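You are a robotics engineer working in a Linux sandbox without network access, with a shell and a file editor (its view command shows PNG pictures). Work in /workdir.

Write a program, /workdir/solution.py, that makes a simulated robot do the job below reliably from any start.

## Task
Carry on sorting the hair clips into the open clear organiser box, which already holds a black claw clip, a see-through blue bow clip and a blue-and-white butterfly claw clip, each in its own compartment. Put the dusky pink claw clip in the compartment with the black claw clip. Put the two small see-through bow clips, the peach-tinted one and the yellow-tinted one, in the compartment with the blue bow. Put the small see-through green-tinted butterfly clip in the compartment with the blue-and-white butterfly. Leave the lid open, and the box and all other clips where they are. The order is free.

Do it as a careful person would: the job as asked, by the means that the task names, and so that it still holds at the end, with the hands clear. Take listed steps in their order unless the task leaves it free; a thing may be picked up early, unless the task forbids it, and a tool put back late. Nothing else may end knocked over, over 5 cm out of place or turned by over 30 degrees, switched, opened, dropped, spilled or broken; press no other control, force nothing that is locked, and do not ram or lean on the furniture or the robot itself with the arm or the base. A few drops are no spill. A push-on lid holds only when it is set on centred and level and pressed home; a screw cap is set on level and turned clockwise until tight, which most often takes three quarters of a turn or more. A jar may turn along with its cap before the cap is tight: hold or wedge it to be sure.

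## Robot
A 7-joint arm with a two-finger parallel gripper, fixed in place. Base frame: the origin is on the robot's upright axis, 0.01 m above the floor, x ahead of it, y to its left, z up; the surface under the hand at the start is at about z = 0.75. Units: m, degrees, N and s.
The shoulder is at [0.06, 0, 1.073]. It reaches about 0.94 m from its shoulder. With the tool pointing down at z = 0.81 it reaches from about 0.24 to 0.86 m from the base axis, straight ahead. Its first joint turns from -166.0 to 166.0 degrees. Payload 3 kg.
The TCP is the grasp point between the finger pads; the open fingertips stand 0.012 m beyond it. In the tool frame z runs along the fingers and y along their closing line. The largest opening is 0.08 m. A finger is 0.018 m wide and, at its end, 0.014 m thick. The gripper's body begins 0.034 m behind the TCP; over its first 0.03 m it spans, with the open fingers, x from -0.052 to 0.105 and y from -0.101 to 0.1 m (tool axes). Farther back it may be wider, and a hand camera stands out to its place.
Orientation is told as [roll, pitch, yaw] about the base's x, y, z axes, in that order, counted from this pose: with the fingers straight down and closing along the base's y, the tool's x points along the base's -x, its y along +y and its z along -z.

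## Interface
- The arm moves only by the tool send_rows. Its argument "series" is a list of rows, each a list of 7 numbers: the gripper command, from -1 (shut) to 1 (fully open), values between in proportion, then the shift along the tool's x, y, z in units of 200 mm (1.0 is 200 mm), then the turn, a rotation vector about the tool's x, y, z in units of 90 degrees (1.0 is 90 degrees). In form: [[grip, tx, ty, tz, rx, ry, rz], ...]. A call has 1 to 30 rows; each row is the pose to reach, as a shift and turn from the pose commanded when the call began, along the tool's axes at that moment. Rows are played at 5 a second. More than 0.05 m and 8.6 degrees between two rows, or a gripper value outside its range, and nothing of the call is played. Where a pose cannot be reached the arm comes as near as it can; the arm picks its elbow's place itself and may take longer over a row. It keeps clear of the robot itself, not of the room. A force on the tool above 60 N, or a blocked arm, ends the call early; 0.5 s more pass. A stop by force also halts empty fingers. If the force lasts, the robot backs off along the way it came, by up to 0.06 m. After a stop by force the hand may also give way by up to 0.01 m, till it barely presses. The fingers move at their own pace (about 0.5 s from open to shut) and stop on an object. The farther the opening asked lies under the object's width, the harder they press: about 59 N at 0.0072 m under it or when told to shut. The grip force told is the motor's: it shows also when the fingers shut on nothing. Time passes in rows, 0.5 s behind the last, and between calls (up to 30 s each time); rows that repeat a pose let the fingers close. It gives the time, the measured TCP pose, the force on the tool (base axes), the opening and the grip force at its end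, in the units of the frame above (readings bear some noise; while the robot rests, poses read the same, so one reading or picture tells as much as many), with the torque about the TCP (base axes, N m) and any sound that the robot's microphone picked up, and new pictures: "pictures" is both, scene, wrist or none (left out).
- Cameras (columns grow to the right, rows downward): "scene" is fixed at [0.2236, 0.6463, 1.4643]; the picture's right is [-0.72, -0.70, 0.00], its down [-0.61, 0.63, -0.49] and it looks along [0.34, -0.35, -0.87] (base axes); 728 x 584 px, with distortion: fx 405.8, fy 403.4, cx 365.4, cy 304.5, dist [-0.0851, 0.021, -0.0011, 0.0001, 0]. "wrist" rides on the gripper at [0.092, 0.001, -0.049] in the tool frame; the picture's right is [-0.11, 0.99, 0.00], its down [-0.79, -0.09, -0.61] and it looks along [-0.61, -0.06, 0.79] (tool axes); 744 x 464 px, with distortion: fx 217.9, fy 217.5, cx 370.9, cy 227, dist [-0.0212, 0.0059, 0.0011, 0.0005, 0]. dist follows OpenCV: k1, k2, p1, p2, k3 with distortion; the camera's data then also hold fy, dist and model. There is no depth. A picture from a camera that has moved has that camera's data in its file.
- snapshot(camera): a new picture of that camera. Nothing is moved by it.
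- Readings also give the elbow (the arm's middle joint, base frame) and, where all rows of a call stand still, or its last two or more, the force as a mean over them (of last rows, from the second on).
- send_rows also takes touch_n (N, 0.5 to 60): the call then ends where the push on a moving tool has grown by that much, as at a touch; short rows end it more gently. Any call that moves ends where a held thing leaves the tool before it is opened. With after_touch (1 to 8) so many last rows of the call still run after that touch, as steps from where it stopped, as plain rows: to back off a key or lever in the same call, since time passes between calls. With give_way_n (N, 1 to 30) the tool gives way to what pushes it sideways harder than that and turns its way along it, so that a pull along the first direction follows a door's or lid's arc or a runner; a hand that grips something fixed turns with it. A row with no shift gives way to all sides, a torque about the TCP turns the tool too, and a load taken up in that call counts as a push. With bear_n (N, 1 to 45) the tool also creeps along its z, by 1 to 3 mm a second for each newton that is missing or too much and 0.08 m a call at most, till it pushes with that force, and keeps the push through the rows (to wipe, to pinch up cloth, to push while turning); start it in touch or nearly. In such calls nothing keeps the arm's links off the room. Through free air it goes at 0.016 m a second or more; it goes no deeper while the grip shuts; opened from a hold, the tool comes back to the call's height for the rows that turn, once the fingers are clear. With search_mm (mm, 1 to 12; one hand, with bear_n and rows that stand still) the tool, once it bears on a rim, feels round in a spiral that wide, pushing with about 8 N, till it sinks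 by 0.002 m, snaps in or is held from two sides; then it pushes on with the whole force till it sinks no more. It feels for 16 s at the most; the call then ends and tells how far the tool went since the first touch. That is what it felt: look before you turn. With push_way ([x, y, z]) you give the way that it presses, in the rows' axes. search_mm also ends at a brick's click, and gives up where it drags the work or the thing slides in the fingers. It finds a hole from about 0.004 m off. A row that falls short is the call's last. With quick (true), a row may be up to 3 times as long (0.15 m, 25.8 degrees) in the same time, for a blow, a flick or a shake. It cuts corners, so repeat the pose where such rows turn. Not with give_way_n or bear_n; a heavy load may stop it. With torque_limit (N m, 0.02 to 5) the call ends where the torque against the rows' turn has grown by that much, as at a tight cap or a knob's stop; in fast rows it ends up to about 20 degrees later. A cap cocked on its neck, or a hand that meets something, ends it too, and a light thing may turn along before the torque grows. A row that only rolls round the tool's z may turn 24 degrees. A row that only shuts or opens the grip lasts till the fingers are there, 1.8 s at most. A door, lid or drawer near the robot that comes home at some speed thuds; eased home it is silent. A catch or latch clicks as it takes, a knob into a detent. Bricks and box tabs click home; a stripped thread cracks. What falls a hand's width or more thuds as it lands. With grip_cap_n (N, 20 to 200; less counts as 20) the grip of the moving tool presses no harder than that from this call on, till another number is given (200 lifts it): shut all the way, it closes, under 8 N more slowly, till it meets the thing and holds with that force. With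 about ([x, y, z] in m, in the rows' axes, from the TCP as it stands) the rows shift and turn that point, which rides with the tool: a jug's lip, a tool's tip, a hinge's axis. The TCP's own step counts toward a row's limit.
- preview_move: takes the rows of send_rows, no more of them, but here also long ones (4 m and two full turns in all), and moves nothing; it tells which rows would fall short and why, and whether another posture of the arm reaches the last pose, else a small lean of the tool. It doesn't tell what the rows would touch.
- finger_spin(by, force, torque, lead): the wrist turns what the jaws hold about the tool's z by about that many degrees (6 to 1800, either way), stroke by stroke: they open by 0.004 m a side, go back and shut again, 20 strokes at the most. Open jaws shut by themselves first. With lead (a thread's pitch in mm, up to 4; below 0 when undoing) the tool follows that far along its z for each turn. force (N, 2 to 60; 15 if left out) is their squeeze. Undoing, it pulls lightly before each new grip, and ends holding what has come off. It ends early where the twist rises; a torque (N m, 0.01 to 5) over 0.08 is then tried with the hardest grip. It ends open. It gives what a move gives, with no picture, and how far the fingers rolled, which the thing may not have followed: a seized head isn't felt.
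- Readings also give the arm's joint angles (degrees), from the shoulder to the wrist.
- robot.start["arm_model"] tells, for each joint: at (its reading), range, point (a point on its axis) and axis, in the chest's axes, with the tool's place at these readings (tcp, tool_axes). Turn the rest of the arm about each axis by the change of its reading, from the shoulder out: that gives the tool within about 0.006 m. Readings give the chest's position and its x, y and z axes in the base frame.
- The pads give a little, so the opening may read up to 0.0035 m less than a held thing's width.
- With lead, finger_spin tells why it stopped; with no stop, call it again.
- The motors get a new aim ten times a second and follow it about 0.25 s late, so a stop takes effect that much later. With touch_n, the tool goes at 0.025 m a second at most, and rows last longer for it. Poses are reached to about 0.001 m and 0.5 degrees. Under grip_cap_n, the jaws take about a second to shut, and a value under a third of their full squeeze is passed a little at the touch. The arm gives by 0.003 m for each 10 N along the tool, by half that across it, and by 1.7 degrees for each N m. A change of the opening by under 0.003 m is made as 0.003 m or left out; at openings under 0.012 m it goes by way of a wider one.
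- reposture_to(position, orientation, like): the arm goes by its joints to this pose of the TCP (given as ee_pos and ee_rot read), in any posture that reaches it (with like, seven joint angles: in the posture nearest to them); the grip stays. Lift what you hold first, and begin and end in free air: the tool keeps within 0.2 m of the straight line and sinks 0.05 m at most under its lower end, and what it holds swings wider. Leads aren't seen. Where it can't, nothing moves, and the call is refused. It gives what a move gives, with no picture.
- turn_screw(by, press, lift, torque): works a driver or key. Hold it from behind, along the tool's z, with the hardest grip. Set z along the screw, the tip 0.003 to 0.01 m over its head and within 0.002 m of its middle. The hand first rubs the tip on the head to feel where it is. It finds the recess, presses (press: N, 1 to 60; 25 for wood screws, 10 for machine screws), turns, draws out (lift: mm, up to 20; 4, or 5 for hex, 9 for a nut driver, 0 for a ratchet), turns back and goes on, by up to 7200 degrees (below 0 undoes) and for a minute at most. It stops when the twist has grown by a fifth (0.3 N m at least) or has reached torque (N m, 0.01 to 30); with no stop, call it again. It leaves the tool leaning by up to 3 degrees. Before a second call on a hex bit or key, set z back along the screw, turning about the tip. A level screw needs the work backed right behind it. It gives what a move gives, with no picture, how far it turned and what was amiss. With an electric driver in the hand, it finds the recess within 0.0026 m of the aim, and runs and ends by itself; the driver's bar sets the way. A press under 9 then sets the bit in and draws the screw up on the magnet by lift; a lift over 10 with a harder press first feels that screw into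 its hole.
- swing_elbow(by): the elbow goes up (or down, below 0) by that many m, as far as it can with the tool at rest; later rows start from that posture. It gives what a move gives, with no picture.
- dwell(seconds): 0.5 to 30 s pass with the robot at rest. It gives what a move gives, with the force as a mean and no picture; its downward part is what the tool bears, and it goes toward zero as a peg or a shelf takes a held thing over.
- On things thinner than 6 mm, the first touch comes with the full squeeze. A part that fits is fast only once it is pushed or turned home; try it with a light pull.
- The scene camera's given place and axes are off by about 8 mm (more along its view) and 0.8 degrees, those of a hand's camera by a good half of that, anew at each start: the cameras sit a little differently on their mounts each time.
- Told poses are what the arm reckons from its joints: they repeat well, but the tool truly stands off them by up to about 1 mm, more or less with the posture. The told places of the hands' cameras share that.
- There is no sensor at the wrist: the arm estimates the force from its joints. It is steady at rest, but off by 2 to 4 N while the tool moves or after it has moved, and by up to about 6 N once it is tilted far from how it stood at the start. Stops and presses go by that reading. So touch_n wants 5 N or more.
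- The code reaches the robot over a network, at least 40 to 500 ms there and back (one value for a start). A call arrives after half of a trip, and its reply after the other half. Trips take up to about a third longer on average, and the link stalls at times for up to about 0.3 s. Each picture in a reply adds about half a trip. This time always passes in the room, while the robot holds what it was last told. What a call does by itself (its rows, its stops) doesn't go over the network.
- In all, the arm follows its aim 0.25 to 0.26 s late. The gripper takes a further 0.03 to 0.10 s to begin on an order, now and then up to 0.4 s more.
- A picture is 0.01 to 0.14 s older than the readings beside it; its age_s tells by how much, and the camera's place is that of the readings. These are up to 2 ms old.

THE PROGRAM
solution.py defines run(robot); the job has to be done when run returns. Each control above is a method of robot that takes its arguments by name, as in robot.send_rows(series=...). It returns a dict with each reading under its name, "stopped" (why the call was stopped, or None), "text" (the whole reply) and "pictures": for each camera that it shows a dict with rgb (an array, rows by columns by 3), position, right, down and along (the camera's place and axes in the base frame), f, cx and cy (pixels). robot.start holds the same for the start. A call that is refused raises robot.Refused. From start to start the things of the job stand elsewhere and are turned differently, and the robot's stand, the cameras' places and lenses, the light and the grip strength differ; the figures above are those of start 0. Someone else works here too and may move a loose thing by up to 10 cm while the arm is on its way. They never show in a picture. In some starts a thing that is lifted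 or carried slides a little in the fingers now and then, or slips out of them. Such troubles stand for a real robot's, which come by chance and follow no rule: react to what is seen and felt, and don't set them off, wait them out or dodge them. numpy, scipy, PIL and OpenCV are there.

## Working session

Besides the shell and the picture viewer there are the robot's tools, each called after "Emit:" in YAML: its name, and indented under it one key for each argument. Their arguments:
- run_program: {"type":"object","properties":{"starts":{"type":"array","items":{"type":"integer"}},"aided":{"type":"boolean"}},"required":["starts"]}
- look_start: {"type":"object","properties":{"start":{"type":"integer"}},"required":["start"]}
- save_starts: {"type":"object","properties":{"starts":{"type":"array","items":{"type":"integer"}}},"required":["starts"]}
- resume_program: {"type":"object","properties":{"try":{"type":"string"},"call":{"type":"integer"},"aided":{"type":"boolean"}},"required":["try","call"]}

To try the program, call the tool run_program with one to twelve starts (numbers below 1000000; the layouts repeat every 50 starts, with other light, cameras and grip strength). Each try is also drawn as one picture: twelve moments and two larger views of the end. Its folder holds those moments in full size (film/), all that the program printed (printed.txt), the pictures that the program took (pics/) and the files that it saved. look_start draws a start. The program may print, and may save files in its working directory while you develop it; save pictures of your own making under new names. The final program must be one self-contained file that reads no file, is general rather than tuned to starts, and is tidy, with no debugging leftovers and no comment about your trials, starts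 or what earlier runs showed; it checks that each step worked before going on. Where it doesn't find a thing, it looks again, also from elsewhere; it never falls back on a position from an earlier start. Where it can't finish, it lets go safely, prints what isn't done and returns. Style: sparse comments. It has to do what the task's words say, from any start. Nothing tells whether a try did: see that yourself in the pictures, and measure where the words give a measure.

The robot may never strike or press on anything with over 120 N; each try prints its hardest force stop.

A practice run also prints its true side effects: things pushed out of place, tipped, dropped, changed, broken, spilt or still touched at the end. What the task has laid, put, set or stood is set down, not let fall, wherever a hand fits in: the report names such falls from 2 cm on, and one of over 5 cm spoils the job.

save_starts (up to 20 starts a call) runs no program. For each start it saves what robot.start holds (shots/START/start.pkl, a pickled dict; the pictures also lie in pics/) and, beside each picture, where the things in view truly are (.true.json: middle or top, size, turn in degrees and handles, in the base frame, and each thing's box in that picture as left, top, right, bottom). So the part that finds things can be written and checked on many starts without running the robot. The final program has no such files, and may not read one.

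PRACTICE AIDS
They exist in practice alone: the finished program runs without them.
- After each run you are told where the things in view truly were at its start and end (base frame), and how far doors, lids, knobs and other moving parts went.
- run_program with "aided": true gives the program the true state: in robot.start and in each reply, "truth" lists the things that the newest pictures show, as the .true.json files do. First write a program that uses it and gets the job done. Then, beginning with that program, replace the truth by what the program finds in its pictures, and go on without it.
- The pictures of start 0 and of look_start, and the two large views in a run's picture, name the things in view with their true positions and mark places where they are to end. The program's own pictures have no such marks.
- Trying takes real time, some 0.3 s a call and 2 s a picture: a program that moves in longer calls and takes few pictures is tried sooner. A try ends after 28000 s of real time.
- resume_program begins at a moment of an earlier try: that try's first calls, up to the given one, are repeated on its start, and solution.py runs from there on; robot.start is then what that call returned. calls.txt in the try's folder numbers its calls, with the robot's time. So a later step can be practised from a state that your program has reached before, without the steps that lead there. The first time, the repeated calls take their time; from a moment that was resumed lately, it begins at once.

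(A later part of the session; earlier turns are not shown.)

```bash
cd /workdir && cat src/a_*.py src/b_*.py src/c_*.py
```

```text
"""Sort four hair clips into the compartments of the organiser box that hold their like."""
import collections
import contextlib
import functools
import itertools

import cv2
import numpy as np
from scipy import ndimage
from scipy.optimize import least_squares
from scipy.spatial.transform import Rotation

UP = np.array([0.0, 0.0, 1.0])
TOOL_DOWN = np.diag([-1.0, 1.0, -1.0])
SHOULDER = np.array([0.06, 0.0, 1.073])
TIP = 0.012
DESK_HEIGHTS = np.arange(0.742, 0.78, 0.004)
HOVER = 0.085
CARRY = 0.038
CLAW_GRIP = 0.021
FRONT = -0.11
# Where to look for clips from: distance from the shoulder's axis, swing from the box, spin of the hand.
SURVEYS = [[(0.5, -22, 90), (0.52, 3, 90), (0.55, 28, 90), (0.76, 30, 90), (0.76, 12, 90)],
           [(0.78, 18, -90), (0.76, 36, -90), (0.56, 36, -90), (0.58, 16, -90), (0.42, 20, -90), (0.48, -8, -90)],
           [(0.48, -30, 0), (0.42, 0, 0), (0.44, 30, 0), (0.62, 36, 0), (0.62, 12, 0), (0.78, 14, 0), (0.78, 32, 0)]]


def turn(axis, degrees):
    return Rotation.from_euler(axis, degrees, degrees=True).as_matrix()


def wrap(angle, period=360.0):
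    return (angle + period / 2) % period - period / 2


def heading(degrees):
    return np.array([np.cos(np.radians(degrees)), np.sin(np.radians(degrees)), 0.0])


def bearing(p):
    return np.degrees(np.arctan2(p[1] - SHOULDER[1], p[0] - SHOULDER[0]))


def radius(p):
    return np.hypot(p[0] - SHOULDER[0], p[1] - SHOULDER[1])


def polar(r, degrees, z):
    return at_height(SHOULDER + r * heading(degrees), z)


def at_height(p, z):
    return np.array([p[0], p[1], z], float)


def apart(p, q):
    return float(np.hypot(p[0] - q[0], p[1] - q[1]))


def corners(*spans):
    return np.array(list(itertools.product(*spans)), float)


def blur(image, sigma):
    return cv2.GaussianBlur(image, (0, 0), sigma)


def slopes(image):
    down, right = np.gradient(image)
    return right + 1j * down


# ---------------------------------------------------------------- pictures

PAD_CORNER = np.array([0.0085, 0.0092, 0.0099])
PAD_EDGES = np.array([[[0.0085, 0.0015, 0.0099], [0.0085, 0.0082, 0.0099]],
                      [[0.0085, 0.0092, 0.0089], [0.0088, 0.0094, -0.004]],
                      [[-0.0088, 0.0075, -0.005], [-0.0088, 0.002, -0.005]]])


def finger_parts(width):
    """Corner points of convex pieces of both fingers, in the tool frame."""
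    parts = []
    for side in (-1, 1):
        pad = corners((-0.009, 0.009), (0.0, 0.015), (-0.007, TIP))
        shank = np.vstack([corners((-0.009, 0.009), (0.006, 0.015), [-0.004]),
                           corners((-0.0105, 0.0105), (0.011, 0.0265), (-0.021, -0.036))])
        parts += [(part + [0, width / 2, 0]) * [1, side, 1] for part in (pad, shank)]
    return parts


def camera_pose(picture):
    axes = np.array([picture["right"], picture["down"], picture["along"]], float).T
    return np.array(picture["position"], float), Rotation.from_matrix(axes).as_matrix()


class View:
    """A wrist picture. `mount` is the shared correction of the camera's told place and axes."""

    def __init__(self, picture, tcp, axes, width, mount):
        self.rgb = np.asarray(picture["rgb"])
        self.told_place, self.told_axes = camera_pose(picture)
        self.focal = np.array([picture["f"], picture.get("fy", picture["f"])], float)
        self.middle = np.array([picture["cx"], picture["cy"]], float)
        self.dist = np.array(picture.get("dist", np.zeros(5)), float)
        self.tcp, self.tool_axes, self.width, self.mount = tcp, axes, width, mount
        self.clear = self.clear_of_hand()

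    def pose(self):
        return (self.told_place + self.told_axes @ self.mount[:3],
                self.told_axes @ Rotation.from_rotvec(self.mount[3:]).as_matrix())

    def project(self, points):
        place, axes = self.pose()
        local = (np.asarray(points) - place) @ axes
        depth = np.maximum(local[..., 2], 1e-4)
        x, y = local[..., 0] / depth, local[..., 1] / depth
        r2 = np.minimum(x * x + y * y, 6.0)
        k1, k2, p1, p2, k3 = self.dist
        gain = 1 + r2 * (k1 + r2 * (k2 + r2 * k3))
        near = r2 < 6.0
        u = x * gain + near * (2 * p1 * x * y + p2 * (r2 + 2 * x * x))
        v = y * gain + near * (2 * p2 * x * y + p1 * (r2 + 2 * y * y))
        return np.stack([u, v], -1) * self.focal + self.middle

    def clear_of_hand(self):
        mask = np.ones(self.rgb.shape[:2], np.uint8)
        body = corners((-0.02, 0.02), (-0.102, 0.102), (-0.034, -0.06))
        for part in finger_parts(self.width) + [body]:
            pixels = self.project(self.tcp + part @ self.tool_axes.T)
            cv2.fillConvexPoly(mask, cv2.convexHull(np.clip(pixels, -9999, 9999).astype(np.int32)), 0)
        margin = int(self.focal[0] * (0.025 if self.mount.any() else 0.09))
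        return cv2.erode(mask, np.ones((2 * margin + 1,) * 2, np.uint8))

    def sample(self, points, image=None):
        """Values of the picture at a 2-D array of points, and where they are really seen."""
        pixels = np.clip(self.project(points), -9, 9999).astype(np.float32)
        image = self.rgb.astype(np.float32) if image is None else image
        values = cv2.remap(image, pixels, None, cv2.INTER_LINEAR, borderMode=cv2.BORDER_REPLICATE)
        return values, cv2.remap(self.clear, pixels, None, cv2.INTER_NEAREST) > 0


class Sheet:
    """A level square grid of points; its columns run along `yaw`."""

    def __init__(self, centre, half, step, yaw=0.0):
        self.centre, self.step = np.array(centre, float), step
        self.half = int(round(half / step))
        self.axes = np.array([heading(yaw), heading(yaw + 90)])
        self.size = 2 * self.half + 1

    def point(self, cell):
        return self.centre + (np.asarray(cell, float) - self.half) * self.step @ self.axes

    def cell(self, point):
        return (np.asarray(point) - self.centre) @ self.axes.T / self.step + self.half

    def points(self):
        return self.point(np.stack(np.meshgrid(np.arange(self.size), np.arange(self.size)), -1))


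def pad_corners(views):
    """The outer tip corner of each dark finger pad: its place in the first view, and its pixel."""
    view = views[0]
    same = [v.rgb.mean(-1) for v in views if abs(v.width - view.width) < 0.0003]
    grey = blur(np.log(np.percentile(same, 60, axis=0) + 8).astype(np.float32), 0.7)
    rises = np.gradient(grey)[::-1]
    along = np.linspace(0, 1, 10)[:, None, None]
    edges = (PAD_EDGES[:, 0] + along * (PAD_EDGES[:, 1] - PAD_EDGES[:, 0]))
    places, pixels = [], []
    for side in (-1, 1):
        outline, corner = (view.tcp + ((part + [0, view.width / 2, 0]) * [1, side, 1]) @ view.tool_axes.T
                           for part in (edges, PAD_CORNER))
        line = view.project(outline)
        outward = np.gradient(line, axis=0)[..., ::-1] * [side, -side]
        outward /= np.linalg.norm(outward, axis=-1, keepdims=True)
        shift = np.zeros(2)
        for span, step in ((0.12 * view.focal[0], 1.0), (1.0, 0.1)):
            shifts = shift + corners(*[np.arange(-span, span, step)] * 2)
            spots = np.moveaxis(line + shifts[:, None, None], -1, 0)[::-1]
            rise = sum(ndimage.map_coordinates(rises[k], spots, order=1 if step == 1 else 3) * outward[..., k]
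                       for k in (0, 1))
            shift = shifts[np.tanh(rise / 0.25).sum((1, 2)).argmax()]
        places.append(corner)
        pixels.append(view.project(corner) + shift)
    return np.array(places), np.array(pixels)


# ---------------------------------------------------------------- the arm

class Setback(Exception):
    """A step did not work; it may be tried again."""


class DeadEnd(Setback):
    """A step that would fail in the same way again."""


class GiveUp(Exception):
    pass


def tool_axes(p, spin, lean=0.0, side=0.0):
    """Spin 0 has the camera on the base's side; a lean points the fingers away from the base."""
    return turn("z", bearing(p)) @ turn("YXZ", (-lean, side, spin)) @ TOOL_DOWN


def tool_angles(p, axes):
    pitch, side, spin = Rotation.from_matrix(turn("z", -bearing(p)) @ axes @ TOOL_DOWN).as_euler("YXZ", degrees=True)
    return np.array([45 + wrap(spin - 45), -pitch, side])


def headroom(angles):
    """How much lower the open fingers may hang when the hand leans like this."""
    return 0.07 * np.sin(np.radians(np.hypot(angles[1], angles[2])))


def stretch(p, lean, side=0.0):
    """Distance from the shoulder to the wrist."""
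    out, up, lean = radius(p), p[2] - SHOULDER[2], np.radians(lean)
    along = (out * np.sin(lean) - up * np.cos(lean)) * np.cos(np.radians(side))
    return np.hypot(along - 0.207, np.sqrt(out ** 2 + up ** 2 - along ** 2) - 0.088)


def least_lean(p):
    leans = np.arange(0.0, 46.0)
    return leans[np.maximum(stretch(p, leans), 0.714).argmin()]


def upright(p, spin):
    return np.array([spin, least_lean(p), 0.0])


def within_reach(p, lean, limit=0.714):
    places = [polar(r, bearing(p), p[2]) for r in np.arange(radius(p), 0.0, -0.001)]
    return next((place for place in places if stretch(place, lean) <= limit), places[-1])


class Arm:
    def __init__(self, robot):
        self.robot = robot
        self.calls_left, self.bumps_left = 900, 4
        self.opening = 0.08
        self.mount = np.zeros(6)
        self.read(robot.start)
        place, axes = camera_pose(robot.start["pictures"]["wrist"])
        self.camera_place, self.camera_axes = (place - self.tcp) @ self.axes, self.axes.T @ axes

    def read(self, reply):
        self.width = reply["width"]
        self.stopped = reply.get("stopped")
        self.set_pose(np.array(reply["ee_pos"], float), turn("xyz", reply["ee_rot"]) @ TOOL_DOWN)

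    def set_pose(self, tcp, axes):
        self.tcp, self.axes, self.angles = tcp, axes, tool_angles(tcp, axes)

    def holding(self):
        return self.opening == 0 and self.width > 0.004

    def send(self, poses, **options):
        self.calls_left -= 1
        if self.calls_left == 0:
            raise GiveUp("too many tries")
        rows = [np.r_[self.opening / 0.04 - 1, (p - self.tcp) @ self.axes / 0.2,
                      Rotation.from_matrix(self.axes.T @ axes).as_rotvec(degrees=True) / 90].tolist()
                for p, axes in poses]
        width = self.width
        self.read(self.robot.send_rows(series=rows, **options))
        if self.stopped and self.opening == 0 and abs(self.width - width) > 0.0005:
            self.width = self.robot.dwell(seconds=1.0)["width"]

    def path(self, goal, angles, step):
        """Poses on a line, or on an arc where the line passes close to the base. Long rolls come first."""
        ends = np.array([(radius(p), bearing(p), p[2]) for p in (self.tcp, goal)])
        out, swing, up = np.ptp(ends, axis=0)
        spin, lean, side = angles - self.angles
        length, tilt = np.linalg.norm([out, ends[:, 0].max() * np.radians(swing), up]), np.hypot(lean, side)
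        count = int(max(length / step, (swing + tilt) / 3.0)) + 1
        rolls = int(max(0.0, abs(spin) + swing + tilt - 7.2 * count) / 22)
        roll = 22 * np.sign(spin)
        poses = [(self.tcp, self.axes @ turn("z", -roll * (k + 1))) for k in range(rolls)]
        count = max(count, int((abs(spin - roll * rolls) + swing + tilt) / 7.2) + 1)
        line, arc = np.linspace(self.tcp, goal, count + 1), [polar(*state) for state in np.linspace(*ends, count + 1)]
        turns = np.linspace(self.angles + [roll * rolls, 0, 0], angles, count + 1)
        axes = [tool_axes(p, *turned) for p, turned in zip(arc, turns)]
        return poses + list(zip(line if min(map(radius, line)) > 0.33 else arc, axes))[1:]

    def move(self, goal, angles, step=0.04, **options):
        for _ in range(5):
            poses = self.path(goal, angles, step)
            self.send(poses[:30], **options)
            if self.stopped or len(poses) <= 30:
                break
        if self.stopped and not options:
            if "held thing" in self.stopped:
                raise Setback("the clip has slipped out")
            self.bumps_left -= 1
            raise (DeadEnd if self.bumps_left > 0 else GiveUp)("the hand met something")

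    def feel(self, goal, angles):
        """Goes slowly toward the goal, as far as the first touch. An early one may be noise, so it is checked."""
        self.move(goal, angles, step=0.002, touch_n=5.5)
        if np.linalg.norm(goal - self.tcp) > 0.01:
            self.move(goal, angles, step=0.002, touch_n=5.5)

    def rise(self, z, step=0.02):
        if z > self.tcp[2]:
            self.move(at_height(self.tcp, z), self.angles, step)

    def jaws(self, opening):
        self.opening = float(np.clip(opening, 0.0, 0.08))
        self.send([(self.tcp, self.axes)] * (3 if opening else 6), grip_cap_n=20)

    def look(self):
        picture = self.robot.snapshot(camera="wrist")["pictures"]["wrist"]
        place, axes = camera_pose(picture)
        axes = axes @ self.camera_axes.T
        self.set_pose(place - axes @ self.camera_place, axes)
        return View(picture, self.tcp, self.axes, self.width, self.mount)

    def look_from(self, place, spin):
        place = within_reach(place, 25)
        place = place + UP * headroom(upright(place, spin))
        self.move(place, upright(place, spin))
        return self.look()
```

```bash
cd /workdir && cat src/d_*.py src/e_*.py src/f_*.py
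```

```text
# ---------------------------------------------------------------- the box

PITCH = 0.0375
DIVIDER_TOP = 0.0528
FLOOR = 0.0018
RIM = 0.055
HALF_LENGTH, HALF_WIDTH = 0.112, 0.0472
DIVIDERS = PITCH * np.arange(-2, 3)
MIDDLES = PITCH * np.arange(-2.5, 3)


def log_grey(view):
    return np.log(view.rgb.mean(-1).astype(np.float32) + 8)


def line_votes(flat, seen, step, offsets, length):
    """How well faint bright lines run down the picture at these offsets from each cell."""
    smooth = cv2.GaussianBlur(flat, (0, 0), sigmaX=0.0013 / step, sigmaY=0.004 / step)
    ridge = -cv2.Sobel(smooth, -1, 2, 0, ksize=1) * (0.001 / step) ** 2
    votes = seen * np.tanh(ridge / 0.003) / (1 + cv2.blur(ridge ** 2, (7, 7)) / 0.02 ** 2)
    votes = cv2.blur(votes, (1, int(length / step) | 1), borderType=cv2.BORDER_CONSTANT)
    return sum(cv2.warpAffine(votes, np.float32([[1, 0, -offset / step], [0, 1, 0]]), votes.shape[::-1])
               for offset in offsets) / len(offsets)


def search_box(views, centre, half, heights, yaws, step=0.002):
    """The place, yaw and desk height at which the box's bright edges fit the pictures best."""
    best = (-1.0, None, None)
    for desk in heights:
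        layers = [[view.sample(Sheet(at_height(centre, desk + level), half, step).points(), log_grey(view))
                   for view in views] for level in (DIVIDER_TOP, FLOOR)]
        for yaw in yaws:
            sheet = Sheet(at_height(centre, desk), half, step, yaw)
            rotation = cv2.getRotationMatrix2D((sheet.half, sheet.half), yaw, 1.0)
            across = along = 0.0
            for layer, flare in zip(layers, (0.0027, 0.0)):
                ends, sides = np.outer([HALF_LENGTH + flare, HALF_WIDTH + flare], [-1, 1])
                for maps in layer:
                    flat, seen = (cv2.warpAffine(np.float32(m), rotation, m.shape) for m in maps)
                    across += line_votes(flat, seen, step, [*DIVIDERS, *ends], 0.09)
                    along += line_votes(flat.T, seen.T, step, sides, 0.215).T
            _, top, _, cell = cv2.minMaxLoc(np.minimum(across + along, 3 * across) / (4 * len(views)))
            if top > best[0]:
                best = (top, sheet.point(cell), yaw)
    return best[1:]


def box_edges():
    """Pieces of the box's bright edges, in its own frame."""
    edges = [[(u, v, DIVIDER_TOP), (u, v + 0.026, DIVIDER_TOP)] for u in DIVIDERS for v in (-0.039, -0.013, 0.013)]
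    edges += [[(u, -0.036, FLOOR), (u, -0.004, FLOOR)] for u in (-HALF_LENGTH, *DIVIDERS, HALF_LENGTH)]
    edges += [[(u, v, FLOOR), (u + 0.04, v, FLOOR)] for u in np.arange(-0.1, 0.09, 0.04)
              for v in (-HALF_WIDTH, HALF_WIDTH)]
    edges = np.array(edges)
    return edges[:, :1] + np.linspace(0, 1, 25)[:, None] * (edges[:, 1:] - edges[:, :1])


def trace_edges(view, edges, span):
    """Which edges show near their expected place, their middle pixels, and their normals in mm per pixel."""
    pixels = view.project(edges)
    place, axes = view.pose()
    normal = (pixels[:, -1] - pixels[:, 0])[:, ::-1] * [1, -1]
    normal /= np.linalg.norm(normal, axis=1, keepdims=True)
    scale = 0.001 * view.focal[0] / np.maximum((edges[:, 12] - place) @ axes[:, 2:], 0.02)
    offsets = np.arange(-60, 61) * 0.1
    spots = pixels[:, :, None] + (normal * scale)[:, None, None] * offsets[:, None]
    profiles = ndimage.map_coordinates(log_grey(view), [spots[..., 1], spots[..., 0]], order=1, mode="nearest")
    ridge = np.median(-36 * ndimage.gaussian_filter1d(profiles, 6, axis=2, order=2), axis=1)
    ridge[:, np.abs(offsets) > span] = -1
    found = offsets[ridge.argmax(1)]
    shown = view.sample(edges)[1].all(1) & (ridge.max(1) > 0.01) & (np.abs(found) < span - 0.2)
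    return shown, (pixels[:, 12] + normal * scale * found[:, None])[shown], (normal / scale)[shown]


def fit_mount(view, pads, more_errors=lambda rest: [], rest=()):
    """Corrects the camera's mount so that the pads, and whatever else is given, appear where they are."""
    spread = np.array([0.004] * 3 + [0.007] * 3)

    def errors(x):
        view.mount[:] = x[:6]
        return np.r_[0.7 * (view.project(pads[0]) - pads[1]).ravel(), 0.15 * x[:6] / spread, more_errors(x[6:])]

    loss = "cauchy" if len(rest) else "linear"
    x = least_squares(errors, np.r_[view.mount, rest], loss=loss, f_scale=0.4, x_scale="jac").x
    view.mount[:] = x[:6]
    return x[6:]


class Box:
    """The organiser: u runs along its row of compartments, v toward its lid, h up from the desk."""

    def __init__(self, centre, yaw, wall_yaw=None):
        self.centre, self.yaw, self.wall_yaw = np.array(centre, float), yaw, wall_yaw
        self.axes = turn("z", yaw)

    def point(self, local):
        return self.centre + np.asarray(local, float) @ self.axes.T

    def local(self, point):
        return (np.asarray(point) - self.centre) @ self.axes

    def gap(self, points):
        """Level distance from the box and its open lid."""
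        beyond = np.maximum(np.abs(self.local(points)[..., :2] - [0, 0.062]) - [0.119, 0.118], 0)
        return np.linalg.norm(beyond, axis=-1)

    def find_wall(self, views):
        """The box need not stand square to the wall behind its lid, whose long edges tell its direction."""
        def strength(yaw):
            points = Sheet(self.point([0, 0.4, 0]), 0.3, 0.004, yaw).points()[35:115]
            rows = [(np.tanh((blur(flat, 1) - blur(flat, 3)) / 0.02) * seen).mean(1)
                    for flat, seen in (view.sample(points, log_grey(view)) for view in views)]
            return np.square(rows).sum()

        self.wall_yaw = max(self.yaw + np.arange(-35, 36), key=strength)

    def wall_gap(self, points):
        along, toward, _ = ((points - self.centre) @ turn("z", self.wall_yaw)).T
        return 0.19 - 0.1 * np.abs(along) - toward

    def settled(self, views, height_known=True):
        """Like `fitted`, but the box may also be one compartment further along."""
        boxes = [Box(self.point([shift, 0, 0]), self.yaw) for shift in (0, -PITCH, PITCH)]
        return max((box.fitted(views, None, height_known) for box in boxes), key=lambda fit: fit[1])

    def nudged(self, view):
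        """Like `fitted`, but the box may have slid by about a centimetre."""
        fits = [Box(self.point(nudge), self.yaw).fitted([view], height_known=False)
                for nudge in 0.007 * corners((0, -1, 1), (0, -1, 1), [0])]
        return max(fits, key=lambda fit: fit[1] - 8 * np.linalg.norm(fit[0].centre - self.centre))

    def fitted(self, views, pads=None, height_known=True):
        """The box moved onto its edges in the pictures, and the share of edges that agree with it."""
        edges, x = box_edges(), np.r_[self.centre, self.yaw]
        for span in (4.0, 3.0, 2.0, 2.0):
            traces = [trace_edges(view, Box(x[:3], x[3]).point(edges), span) for view in views]

            def errors(x):
                middles = Box(x[:3], x[3]).point(edges[:, 12])
                return np.concatenate([((view.project(middles[shown]) - pixels) * normal).sum(1)
                                       for view, (shown, pixels, normal) in zip(views, traces)])

            if pads:
                x = fit_mount(views[0], pads, errors, x)
            else:
                unit = np.array([0.001, 0.001, 0.0 if height_known else 0.001, 0.5])
                x = x + unit * least_squares(lambda step: np.r_[errors(x + unit * step), 0.01 * step],
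                                             np.zeros(4), loss="cauchy", f_scale=0.2 * span).x
        box = Box(x[:3], x[3])
        in_sight = sum(view.sample(box.point(edges))[1].all(1).sum() for view in views)
        return box, (np.abs(errors(x)) < 0.5).sum() / max(in_sight, 15 * len(views))


# ---------------------------------------------------------------- the clips

WING_HEIGHT = 0.008
# One wing's bright edge line in mm, from the knot outward; the other wing is its mirror image.
WINGS = {
    "peach bow": [(3, 1.7), (11, 1.7), (12.7, -1), (12.3, -4), (10.5, -7), (8, -7.3), (9, -10.7), (7.3, -12),
                  (4.3, -8.7), (2, -1), (2, 3.5), (6.5, 10.5), (10.3, 11.6), (13.5, 7), (13.7, 3.3), (11, 1.7)],
    "yellow bow": [(3, 1.7), (12, 1.7), (14, -1), (14, -4.3), (12, -6.7), (9.3, -6.7), (10, -11), (8, -11.7),
                   (4.7, -8.5), (2, -1), (2, 4.7), (7.3, 10.7), (11.7, 11.7), (15, 7.3), (15.2, 3.7), (12, 1.7)],
    "green butterfly": [(3, -0.6), (12, -0.6), (13.3, -3.5), (12.3, -8), (11, -9.7), (7.5, -9.3), (2, -3.3),
                        (1.7, 1.7), (7.3, 9.3), (11.3, 10.2), (14, 5), (14.7, 1.5), (12, -0.6)],
}
BAR = corners((-0.0125, 0.0125), (-0.003, 0.003), (-0.008, -0.0025))
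# The bar's tint against the desk (redness, blueness): bare, and through a wing.
TINTS = {"peach bow": [(0.165, -0.145), (0.076, -0.03)],
         "yellow bow": [(0.088, -0.8), (0.024, -0.05)],
         "green butterfly": [(-0.072, -0.2), (-0.026, -0.06)]}
PASS_MARKS = {"peach bow": 0.47, "yellow bow": 0.39, "green butterfly": 0.4}
# How a clip can rest: its roll about the bar, and the height of its knot.
FACES = {"upright": (0, WING_HEIGHT), "tilted": (-43, 0.0085), "flipped": (176, 0.002)}
BOWS = ("peach bow", "yellow bow")
BUTTERFLY = "green butterfly"
CLAW = "pink claw"
PINK = 0.15
RIB_SLANT = 6
FINE = 0.0006
HALF_PATTERN = 36

Clip = collections.namedtuple("Clip", "name middle yaw outline flat")


class Patch:
    """A picture laid flat on a sheet, and how it differs from the bare desk around."""

    def __init__(self, view, sheet):
        flat, self.seen = view.sample(sheet.points())
        mm = 0.001 / sheet.step
        self.desk = np.log(cv2.medianBlur(flat.astype(np.uint8), min(int(100 * mm) | 1, 255)) + np.float32(8))
        logs = np.log(flat + 8)
        fine = blur(logs, 1.2 * mm)
        self.lines = blur(logs.mean(-1), 0.4 * mm) - blur(logs.mean(-1), 1.5 * mm)
        self.busy = np.sqrt(blur(((fine - blur(logs, 3 * mm)) ** 2).mean(-1), 2 * mm))
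        red, green, blue = np.moveaxis(fine - self.desk, -1, 0)
        self.light, self.red, self.blue = (red + green + blue) / 3, red - green, blue - (red + green) / 2


def spots(view, desk):
    """Small things that lie by themselves, as (likeness, is pink and solid, place)."""
    place, axes = view.pose()
    height = place[2] - desk
    sheet = Sheet(at_height(place + 0.6 * height * axes[:, 2], desk + WING_HEIGHT), 1.5 * height, 0.0015)
    patch = Patch(view, sheet)
    lumps = blur(np.minimum(patch.busy, 0.04), 6)
    peaks = (lumps == ndimage.maximum_filter(lumps, 11)) & (lumps > 0.006)
    pink = blur(np.float32(patch.red > PINK), 7)
    peaks = (peaks & (pink < 0.3)) | ((pink == ndimage.maximum_filter(pink, 11)) & (pink > 0.6))
    peaks &= np.ptp(patch.desk - np.median(patch.desk[patch.seen], axis=0), axis=-1) < 0.2
    slope = slopes(patch.light)
    offsets = corners(*[range(-24, 25)] * 2).astype(int)
    span = np.hypot(*offsets.T) * sheet.step
    found = []
    for cell in np.argwhere(peaks[24:-24, 24:-24]) + 24:
        solid = pink[tuple(cell)] > 0.6
        core = tuple((cell + offsets[span < 0.014]).T)
        ring = tuple((cell + offsets[np.abs(span - (0.034 if solid else 0.028)) < 0.002]).T)
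        if not patch.seen[core].all() or patch.seen[ring].mean() < 0.6:
            continue
        if solid:
            likeness = pink[tuple(cell)] - 3 * (patch.red[ring] > PINK).mean() - (patch.light[ring] < -0.5).mean()
        else:
            straight = abs((slope[core] ** 2).sum()) / (np.abs(slope[core]) ** 2).sum()
            likeness = 1 - np.percentile(patch.busy[ring], 60) / min(np.percentile(patch.busy[core], 40), 0.02)
            likeness -= 3 * (patch.light[core] < -0.55).mean() + 3 * max(straight - 0.6, 0)
        found.append((likeness, solid, sheet.point(cell[::-1])))
    return found


def soften(tint):
    tint = tint * np.float32([2.5, 1])
    return tint / np.sqrt((tint ** 2).sum(-1, keepdims=True) + 0.09)


def wing_edges(name):
    return [np.pad(WINGS[name], ((0, 0), (0, 1))) * [0.001 * side, 0.001, 0] for side in (-1, 1)]


def clip_patterns(name, face, yaw, sight):
    """Edge lines, tint and see-through area of a clip, as a camera in that direction sees them on a sheet."""
    roll, height = FACES[face]
    axes = turn("xz", (roll, yaw))

    def cells(points):
        points = points @ axes.T + (height - WING_HEIGHT) * UP
        return np.int32(np.round(16 * (HALF_PATTERN + (points - points[:, 2:] * sight / sight[2])[:, :2] / FINE)))

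    wings = [cells(edge) for edge in wing_edges(name)]
    layers = np.zeros((3, 2 * HALF_PATTERN + 1, 2 * HALF_PATTERN + 1), np.uint8)
    cv2.fillPoly(layers[0], wings, 255, cv2.LINE_AA, 4)
    cv2.polylines(layers[1], wings, False, 255, 2, cv2.LINE_AA, 4)
    cv2.fillConvexPoly(layers[2], cv2.convexHull(cells(BAR)), 255, cv2.LINE_AA, 4)
    inside, edge, bar = np.float32(layers) / 255
    lines = np.maximum(0.4 * inside, edge)
    lines = (blur(lines, 0.8) - blur(lines, 2.5)) * (1 - cv2.dilate(bar, None) * (face == "flipped"))
    cover = inside * (face != "flipped")
    tint = blur(np.dstack([bar * (1 - cover), bar * cover]), 2.2) @ np.float32(TINTS[name])
    return lines, soften(tint), inside * (1 - cv2.dilate(bar, None, iterations=3))


def match_wings(views, guess, desk, names, within):
    """The see-through clip near the guess whose edge lines and tinted bar fit best, and by how much it passes."""
    sheet = Sheet(at_height(guess, desk + WING_HEIGHT), 0.052, FINE)
    middles = sheet.points()[HALF_PATTERN:-HALF_PATTERN, HALF_PATTERN:-HALF_PATTERN]
    near = np.uint8(np.linalg.norm(middles - sheet.centre, axis=-1) < within)
    sights = [view.pose()[0] - sheet.centre for view in views]
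    patches = [Patch(view, sheet) for view in views]
    lines = np.dstack([np.tanh(p.lines / 0.04) * p.seen for p in patches])
    tint = np.dstack([soften(np.dstack([p.red * p.seen, p.blue * p.seen])) for p in patches])
    opaque = np.dstack([np.float32(np.abs(p.light + 0.07) > 0.3) for p in patches])
    disc = np.float32(np.hypot(*np.indices((2 * HALF_PATTERN + 1,) * 2) - HALF_PATTERN) < 0.018 / FINE)
    line_power, tint_power = (cv2.matchTemplate((m ** 2).sum(-1), disc, cv2.TM_CCORR) + 20 for m in (lines, tint))

    def fit(name, face, yaw):
        patterns = [np.dstack(layers) for layers in zip(*(clip_patterns(name, face, yaw, s) for s in sights))]
        sums = [cv2.matchTemplate(m, p, cv2.TM_CCORR) for m, p in zip((lines, tint, opaque), patterns)]
        marks = (sums[0] / np.sqrt(line_power * (patterns[0] ** 2).sum())
                 + 0.8 * sums[1] / (tint_power + (patterns[1] ** 2).sum()) - 0.3 * sums[2] / (patterns[2].sum() + 1))
        _, mark, _, cell = cv2.minMaxLoc(marks, near)
        return mark, name, face, yaw, cell

    fits = []
    for name, face in itertools.product(WINGS, FACES):
        rough = max(fit(name, face, yaw) for yaw in range(0, 360, 12))[3]
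        fits.append(max(fit(name, face, rough + more) for more in range(-6, 7, 3)))
    trace("match", guess, [(f[0], f[1][:3], f[2][:2]) for f in sorted(fits)[:-4:-1]])

    def margin(this):
        outdone = any(other[0] > this[0] + 0.02 and apart(other[4], this[4]) * FINE < 0.012 for other in fits)
        return this[0] - PASS_MARKS[this[1]] - 0.1 * outdone - (this[1] not in names)

    _, name, face, yaw, cell = best = max(fits, key=margin)
    middle = sheet.point(np.add(cell, HALF_PATTERN))
    edges = [np.linspace(edge[:-1], edge[1:], 5).reshape(-1, 3) for edge in [*wing_edges(name), BAR]]
    outline = middle + np.vstack(edges) @ turn("xz", (FACES[face][0], yaw)).T
    return Clip(name, middle, yaw, outline, face != "tilted"), margin(best)


def nearest_piece(mask, least):
    """The piece of the mask, of at least that many cells, that lies nearest to its middle."""
    labels, count = ndimage.label(mask)
    pieces = [labels == k for k in 1 + np.flatnonzero(np.bincount(labels.ravel())[1:] >= least)]
    piece = min(pieces, key=lambda p: np.linalg.norm(np.argwhere(p).mean(0) - len(p) / 2), default=mask & False)
    return ndimage.binary_fill_holes(piece)


def carve(views, sheet, masks, heights):
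    """For each cell of the sheet: at how many of these heights it falls inside every view's mask."""
    depth = 0
    for z in heights:
        inside = True
        for view, mask in zip(views, masks):
            place = view.pose()[0]
            zoom = cv2.getRotationMatrix2D(tuple(sheet.cell(place)), 0, (place[2] - z) / (place[2] - sheet.centre[2]))
            inside = inside & (cv2.warpAffine(np.float32(mask), zoom, mask.shape) > 0.5)
        depth = depth + inside
    return depth


def measure_claw(views, guess, desk):
    """The dusky pink claw clip near the guess, or None. It looks narrowest across its slanted ribs."""
    sheet = Sheet(at_height(guess, desk + 0.014), 0.075, FINE)
    masks, shades = [], []
    for view in views:
        patch = Patch(view, sheet)
        pink = ndimage.binary_opening((patch.red > PINK) & patch.seen, iterations=2)
        glint = ndimage.binary_dilation(pink, iterations=8) & (patch.light > 0.45)
        masks.append(nearest_piece(pink | glint, 0.0005 / FINE ** 2))
        shades.append(patch.light[masks[-1]])
    depth = carve(views, sheet, masks, desk + np.arange(0.002, 0.036, 0.002))
    outline = sheet.point(np.argwhere(depth >= 3)[:, ::-1])
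    if len(outline) < 0.0005 / FINE ** 2:
        return None
    yaws = np.arange(0, 180, 2)
    breadths = np.array([np.ptp(outline @ heading(yaw + 90)) for yaw in yaws])
    yaw = yaws[ndimage.gaussian_filter1d(breadths, 3, mode="wrap").argmin()] - RIB_SLANT
    local = outline @ turn("z", yaw)
    length, breadth, _ = np.ptp(local, axis=0)
    trace("claw", yaw, length, breadth, depth.max(), np.median(np.concatenate(shades)))
    if breadth < 0.025 or length > 0.05 or np.median(np.concatenate(shades)) > -0.1:
        return None
    return Clip(CLAW, turn("z", yaw) @ (local.min(0) + local.max(0)) / 2, yaw, outline, False)


def read_homes(views, box):
    """For each clip: its compartment's middle along the box, and the end (in v) that is still free."""
    def in_all_views(height, value):
        patches = [Patch(view, Sheet(box.point([0, 0, height]), 0.15, 0.0015, box.yaw)) for view in views]
        least = np.min([np.where(patch.seen, value(patch), 1.0) for patch in patches], axis=0)
        least = blur(np.float32(np.maximum(least, 0)), 3)[72:129]
        return np.array([least[:, k - 5:k + 6].max(1) for k in np.round(100 + MIDDLES / 0.0015).astype(int)])

    homes, free = {}, list(range(len(MIDDLES)))
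    for names, height, value, least in (([CLAW], 0.014, lambda p: -p.light, 0.2),
                                        ([BUTTERFLY], 0.033, lambda p: p.blue - p.red, 0.05),
                                        (BOWS, 0.01, lambda p: p.blue - p.red, 0.018)):
        strength = in_all_views(height, value)
        k = max(free, key=lambda k: strength[k].max())
        trace("homes", names[0], np.round(strength.max(1), 3), strength[k].argmax() * 1.5 - 42)
        if strength[k].max() < least:
            return None
        free.remove(k)
        homes.update({name: (MIDDLES[k], -1 if strength[k].argmax() > 24 else 1) for name in names})
    return homes


def difference(before, after):
    """The share of fine detail that is new in the later of two samples of a sheet. Small shifts don't count."""
    seen = (before[1] & after[1])[..., None]
    old, new = ((blur(logs, 1.2) - blur(logs, 6)) * seen for logs in np.log([before[0] + 8, after[0] + 8]))
    misfit = np.min([blur(((new - np.roll(old, shift, (0, 1))) ** 2).sum(-1), 5)
                     for shift in itertools.product(range(-3, 4), repeat=2)], axis=0)
    was, now = (blur((detail ** 2).sum(-1), 5) for detail in (old, new))
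    return np.sqrt(np.minimum(misfit, 2 * now) / (was + now + 0.01))


def new_things(views_before, views_after, centre):
    """Places that have changed as seen from every side, the plainest first."""
    points = Sheet(centre, 0.2, 0.001).points()
    changes = [difference(old.sample(points), new.sample(points)) for old, new in zip(views_before, views_after)]
    change = blur(np.min(changes, axis=0), 4)
    peaks = (change == ndimage.maximum_filter(change, 25)) & (change > 0.25)
    trace("new things", np.sort(change[peaks])[::-1][:6])
    return points[peaks][np.argsort(-change[peaks])]

# ---------------------------------------------------------------- room for the hand

Grasp = collections.namedtuple("Grasp", "tcp angles opening width square")


def clutter(views, sheet, desk):
    """For each cell: 0 on bare desk, else how bad a touch is. Flat clips look dark or faint, and don't tip."""
    patches = [Patch(view, sheet) for view in views]
    faint = [p.busy > max(0.016, 3 * np.median(p.busy[p.seen])) for p in patches]
    dark = [p.light < -0.5 for p in patches]
    bold = [((np.hypot(p.red, 0.7 * p.blue) > 0.06) & (p.light > -0.7)) | (p.light > 0.18) for p in patches]
    return np.max([weight * (carve(views, sheet, [mask | ~p.seen for mask, p in zip(masks, patches)],
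                                   desk + np.arange(0.003, 0.016, 0.003)) > 0)
                   for weight, masks in ((0.12, faint), (0.3, dark), (1.0, bold))], axis=0).astype(np.float32)


def hand_is_clear(tcp, axes, box):
    """Whether the low parts of the hand, other than the fingertips, keep off the desk, the box and the wall."""
    shanks = corners((-0.011, 0.011), np.linspace(-0.05, 0.05, 5), [-0.021])
    body = corners((-0.025, 0.025), np.linspace(-0.102, 0.102, 21), [-0.034])
    camera = corners(np.linspace(0.03, 0.115, 9), (-0.024, 0.024), [-0.034])
    tips = tcp + corners((-0.009, 0.009), (-0.036, 0.036), [TIP]) @ axes.T
    hand = tcp + np.vstack([shanks, body, camera]) @ axes.T
    heights = box.local(hand)[:, 2]
    low = np.vstack([hand[heights < RIM + 0.002], tips])
    return heights.min() > 0.018 and box.gap(low).min() > 0.001 and box.wall_gap(hand).min() > 0


def hand_poses(clip, box):
    """For each closing direction: how far it is from across the clip, and the most upright pose with room."""
    aim = at_height(clip.middle, box.centre[2] + TIP + (CLAW_GRIP if clip.name == CLAW else 0.0))
    lean = least_lean(aim)
    aim = within_reach(aim, lean, 0.7195)
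    longest = max(stretch(aim, lean - 1), 0.715)
    lowest, highest = [-110, -22, -28], [200, max(lean + 4, np.interp(radius(aim), (0.5, 0.6), (22, 37))), 28]
    for yaw in [bearing(aim) + 180, *(box.yaw + np.arange(0, 360, 90)), *(clip.yaw + np.arange(0, 360, 10))]:
        for nod in sorted(range(-45, 46, 3), key=abs):
            axes = turn("ZY", (yaw, nod)) @ TOOL_DOWN
            angles = tool_angles(aim, axes)
            tcp = aim - UP * ((corners((-0.009, 0.009), [0], [TIP]) @ axes[2]).min() + TIP)
            reached = (lowest < angles).all() and (angles < highest).all() and stretch(aim, *angles[1:]) <= longest
            if reached and hand_is_clear(tcp, axes, box):
                yield abs(wrap(yaw - clip.yaw, 180)), yaw, tcp, angles
                break


def grasp_options(clip, box):
    """Ways to take the clip, each with a price and the cells its fingers sweep. Only square ones fit the box."""
    for askew, yaw, tcp, angles in hand_poses(clip, box):
        level, tilt = turn("z", yaw), np.hypot(*angles[1:])
        x, y, _ = ((clip.outline - tcp) @ level).T
        for offset in (0.0,) if least_lean(tcp) else (0.0, 0.003, -0.003, 0.006, -0.006):
            between = y[np.abs(x - offset - np.clip(x.mean(), -0.01, 0.01)) < 0.011]
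            if len(between) < len(y) / 6:
                continue
            width = np.ptp(between) + 0.0005
            price = 0 if askew > 89 else 35 if askew < 1 and clip.flat else 60
            square = price < 60 and tilt < 13 and offset == 0
            price += tilt + 8000 * abs(offset) + 50 * (not square)
            place = tcp + level @ [offset, (between.min() + between.max()) / 2, 0]
            for room, more in ((0.014, 0), (0.007, 20), (0.004, 50)):
                sweep = np.outer([-1, 1], np.linspace(width / 2, (width + room) / 2 + 0.015, 12)).ravel()
                swept = place + corners(np.linspace(-0.009, 0.009, 10), sweep, [0]) @ level.T
                yield price + more, Grasp(place, angles, width + room, width, square), swept


def choose_grasp(clip, box, views, failed):
    """The best grasp, and how close its fingers come to other things."""
    sheet = Sheet(at_height(clip.middle, box.centre[2] + WING_HEIGHT), 0.09, 0.001)
    others = np.ones((sheet.size,) * 2, np.uint8)
    cv2.fillConvexPoly(others, cv2.convexHull(np.int32(np.round(sheet.cell(clip.outline)))), 0)
    away = ndimage.distance_transform_edt(others) - (5 if clip.name == CLAW else 0)
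    harm = clutter(views, sheet, box.centre[2])
    harm = blur(harm * (away > np.where(harm > 0.2, 2, 7)), 1.5)
    choices = []
    for price, grasp, swept in grasp_options(clip, box):
        touched = ndimage.map_coordinates(harm, sheet.cell(swept).T[::-1], order=1)
        price += 400 * touched.max() + 300 * touched.mean() + abs(grasp.angles[0] - 60) / 100
        price += 60 * sum(apart(grasp.tcp, old.tcp) < 0.008 and abs(wrap(grasp.angles[0] - old.angles[0], 180)) < 12
                          for old in failed)
        choices.append((price, grasp, touched.max()))
    if not choices:
        raise DeadEnd("no room for the hand at the " + clip.name)
    trace("grasp", [(round(p), np.round(g.angles).tolist(), g.opening, g.square, t) for p, g, t in sorted(choices, key=lambda c: c[0])[:1]])
    return min(choices, key=lambda choice: choice[0])[1:]


def open_place(near, box, views):
    """A place on bare desk close by, where the upright hand has room all round."""
    sheet = Sheet(at_height(near, box.centre[2] + WING_HEIGHT), 0.25, 0.002)
    points = sheet.points()
    taken = ndimage.binary_opening(clutter(views, sheet, box.centre[2]) > 0, border_value=1)
    room = ndimage.distance_transform_edt(np.pad(~taken, 1))[1:-1, 1:-1] * sheet.step
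    radii = np.linalg.norm((points - SHOULDER)[..., :2], axis=-1)
    lacks = (10 * np.maximum(0.05 - room, 0) + 3 * np.maximum(0.125 - box.gap(points), 0)
             + 10 * np.maximum(np.abs(radii - 0.61) - 0.165, 0))
    cost = lacks + np.linalg.norm(points - near, axis=-1) + (room < 0.03)
    return points.reshape(-1, 3)[cost.argmin()]


def release_offset(width, height, lean):
    """How far toward an end of its compartment the fingers may stand with their tips at that height."""
    depth = RIM - height
    finger = np.interp(depth, (0.018, 0.033), (0.015, 0.0264))
    return 0.044 - (width + 0.003) / 2 - finger - np.sin(np.radians(lean)) * max(depth - TIP, 0)
```

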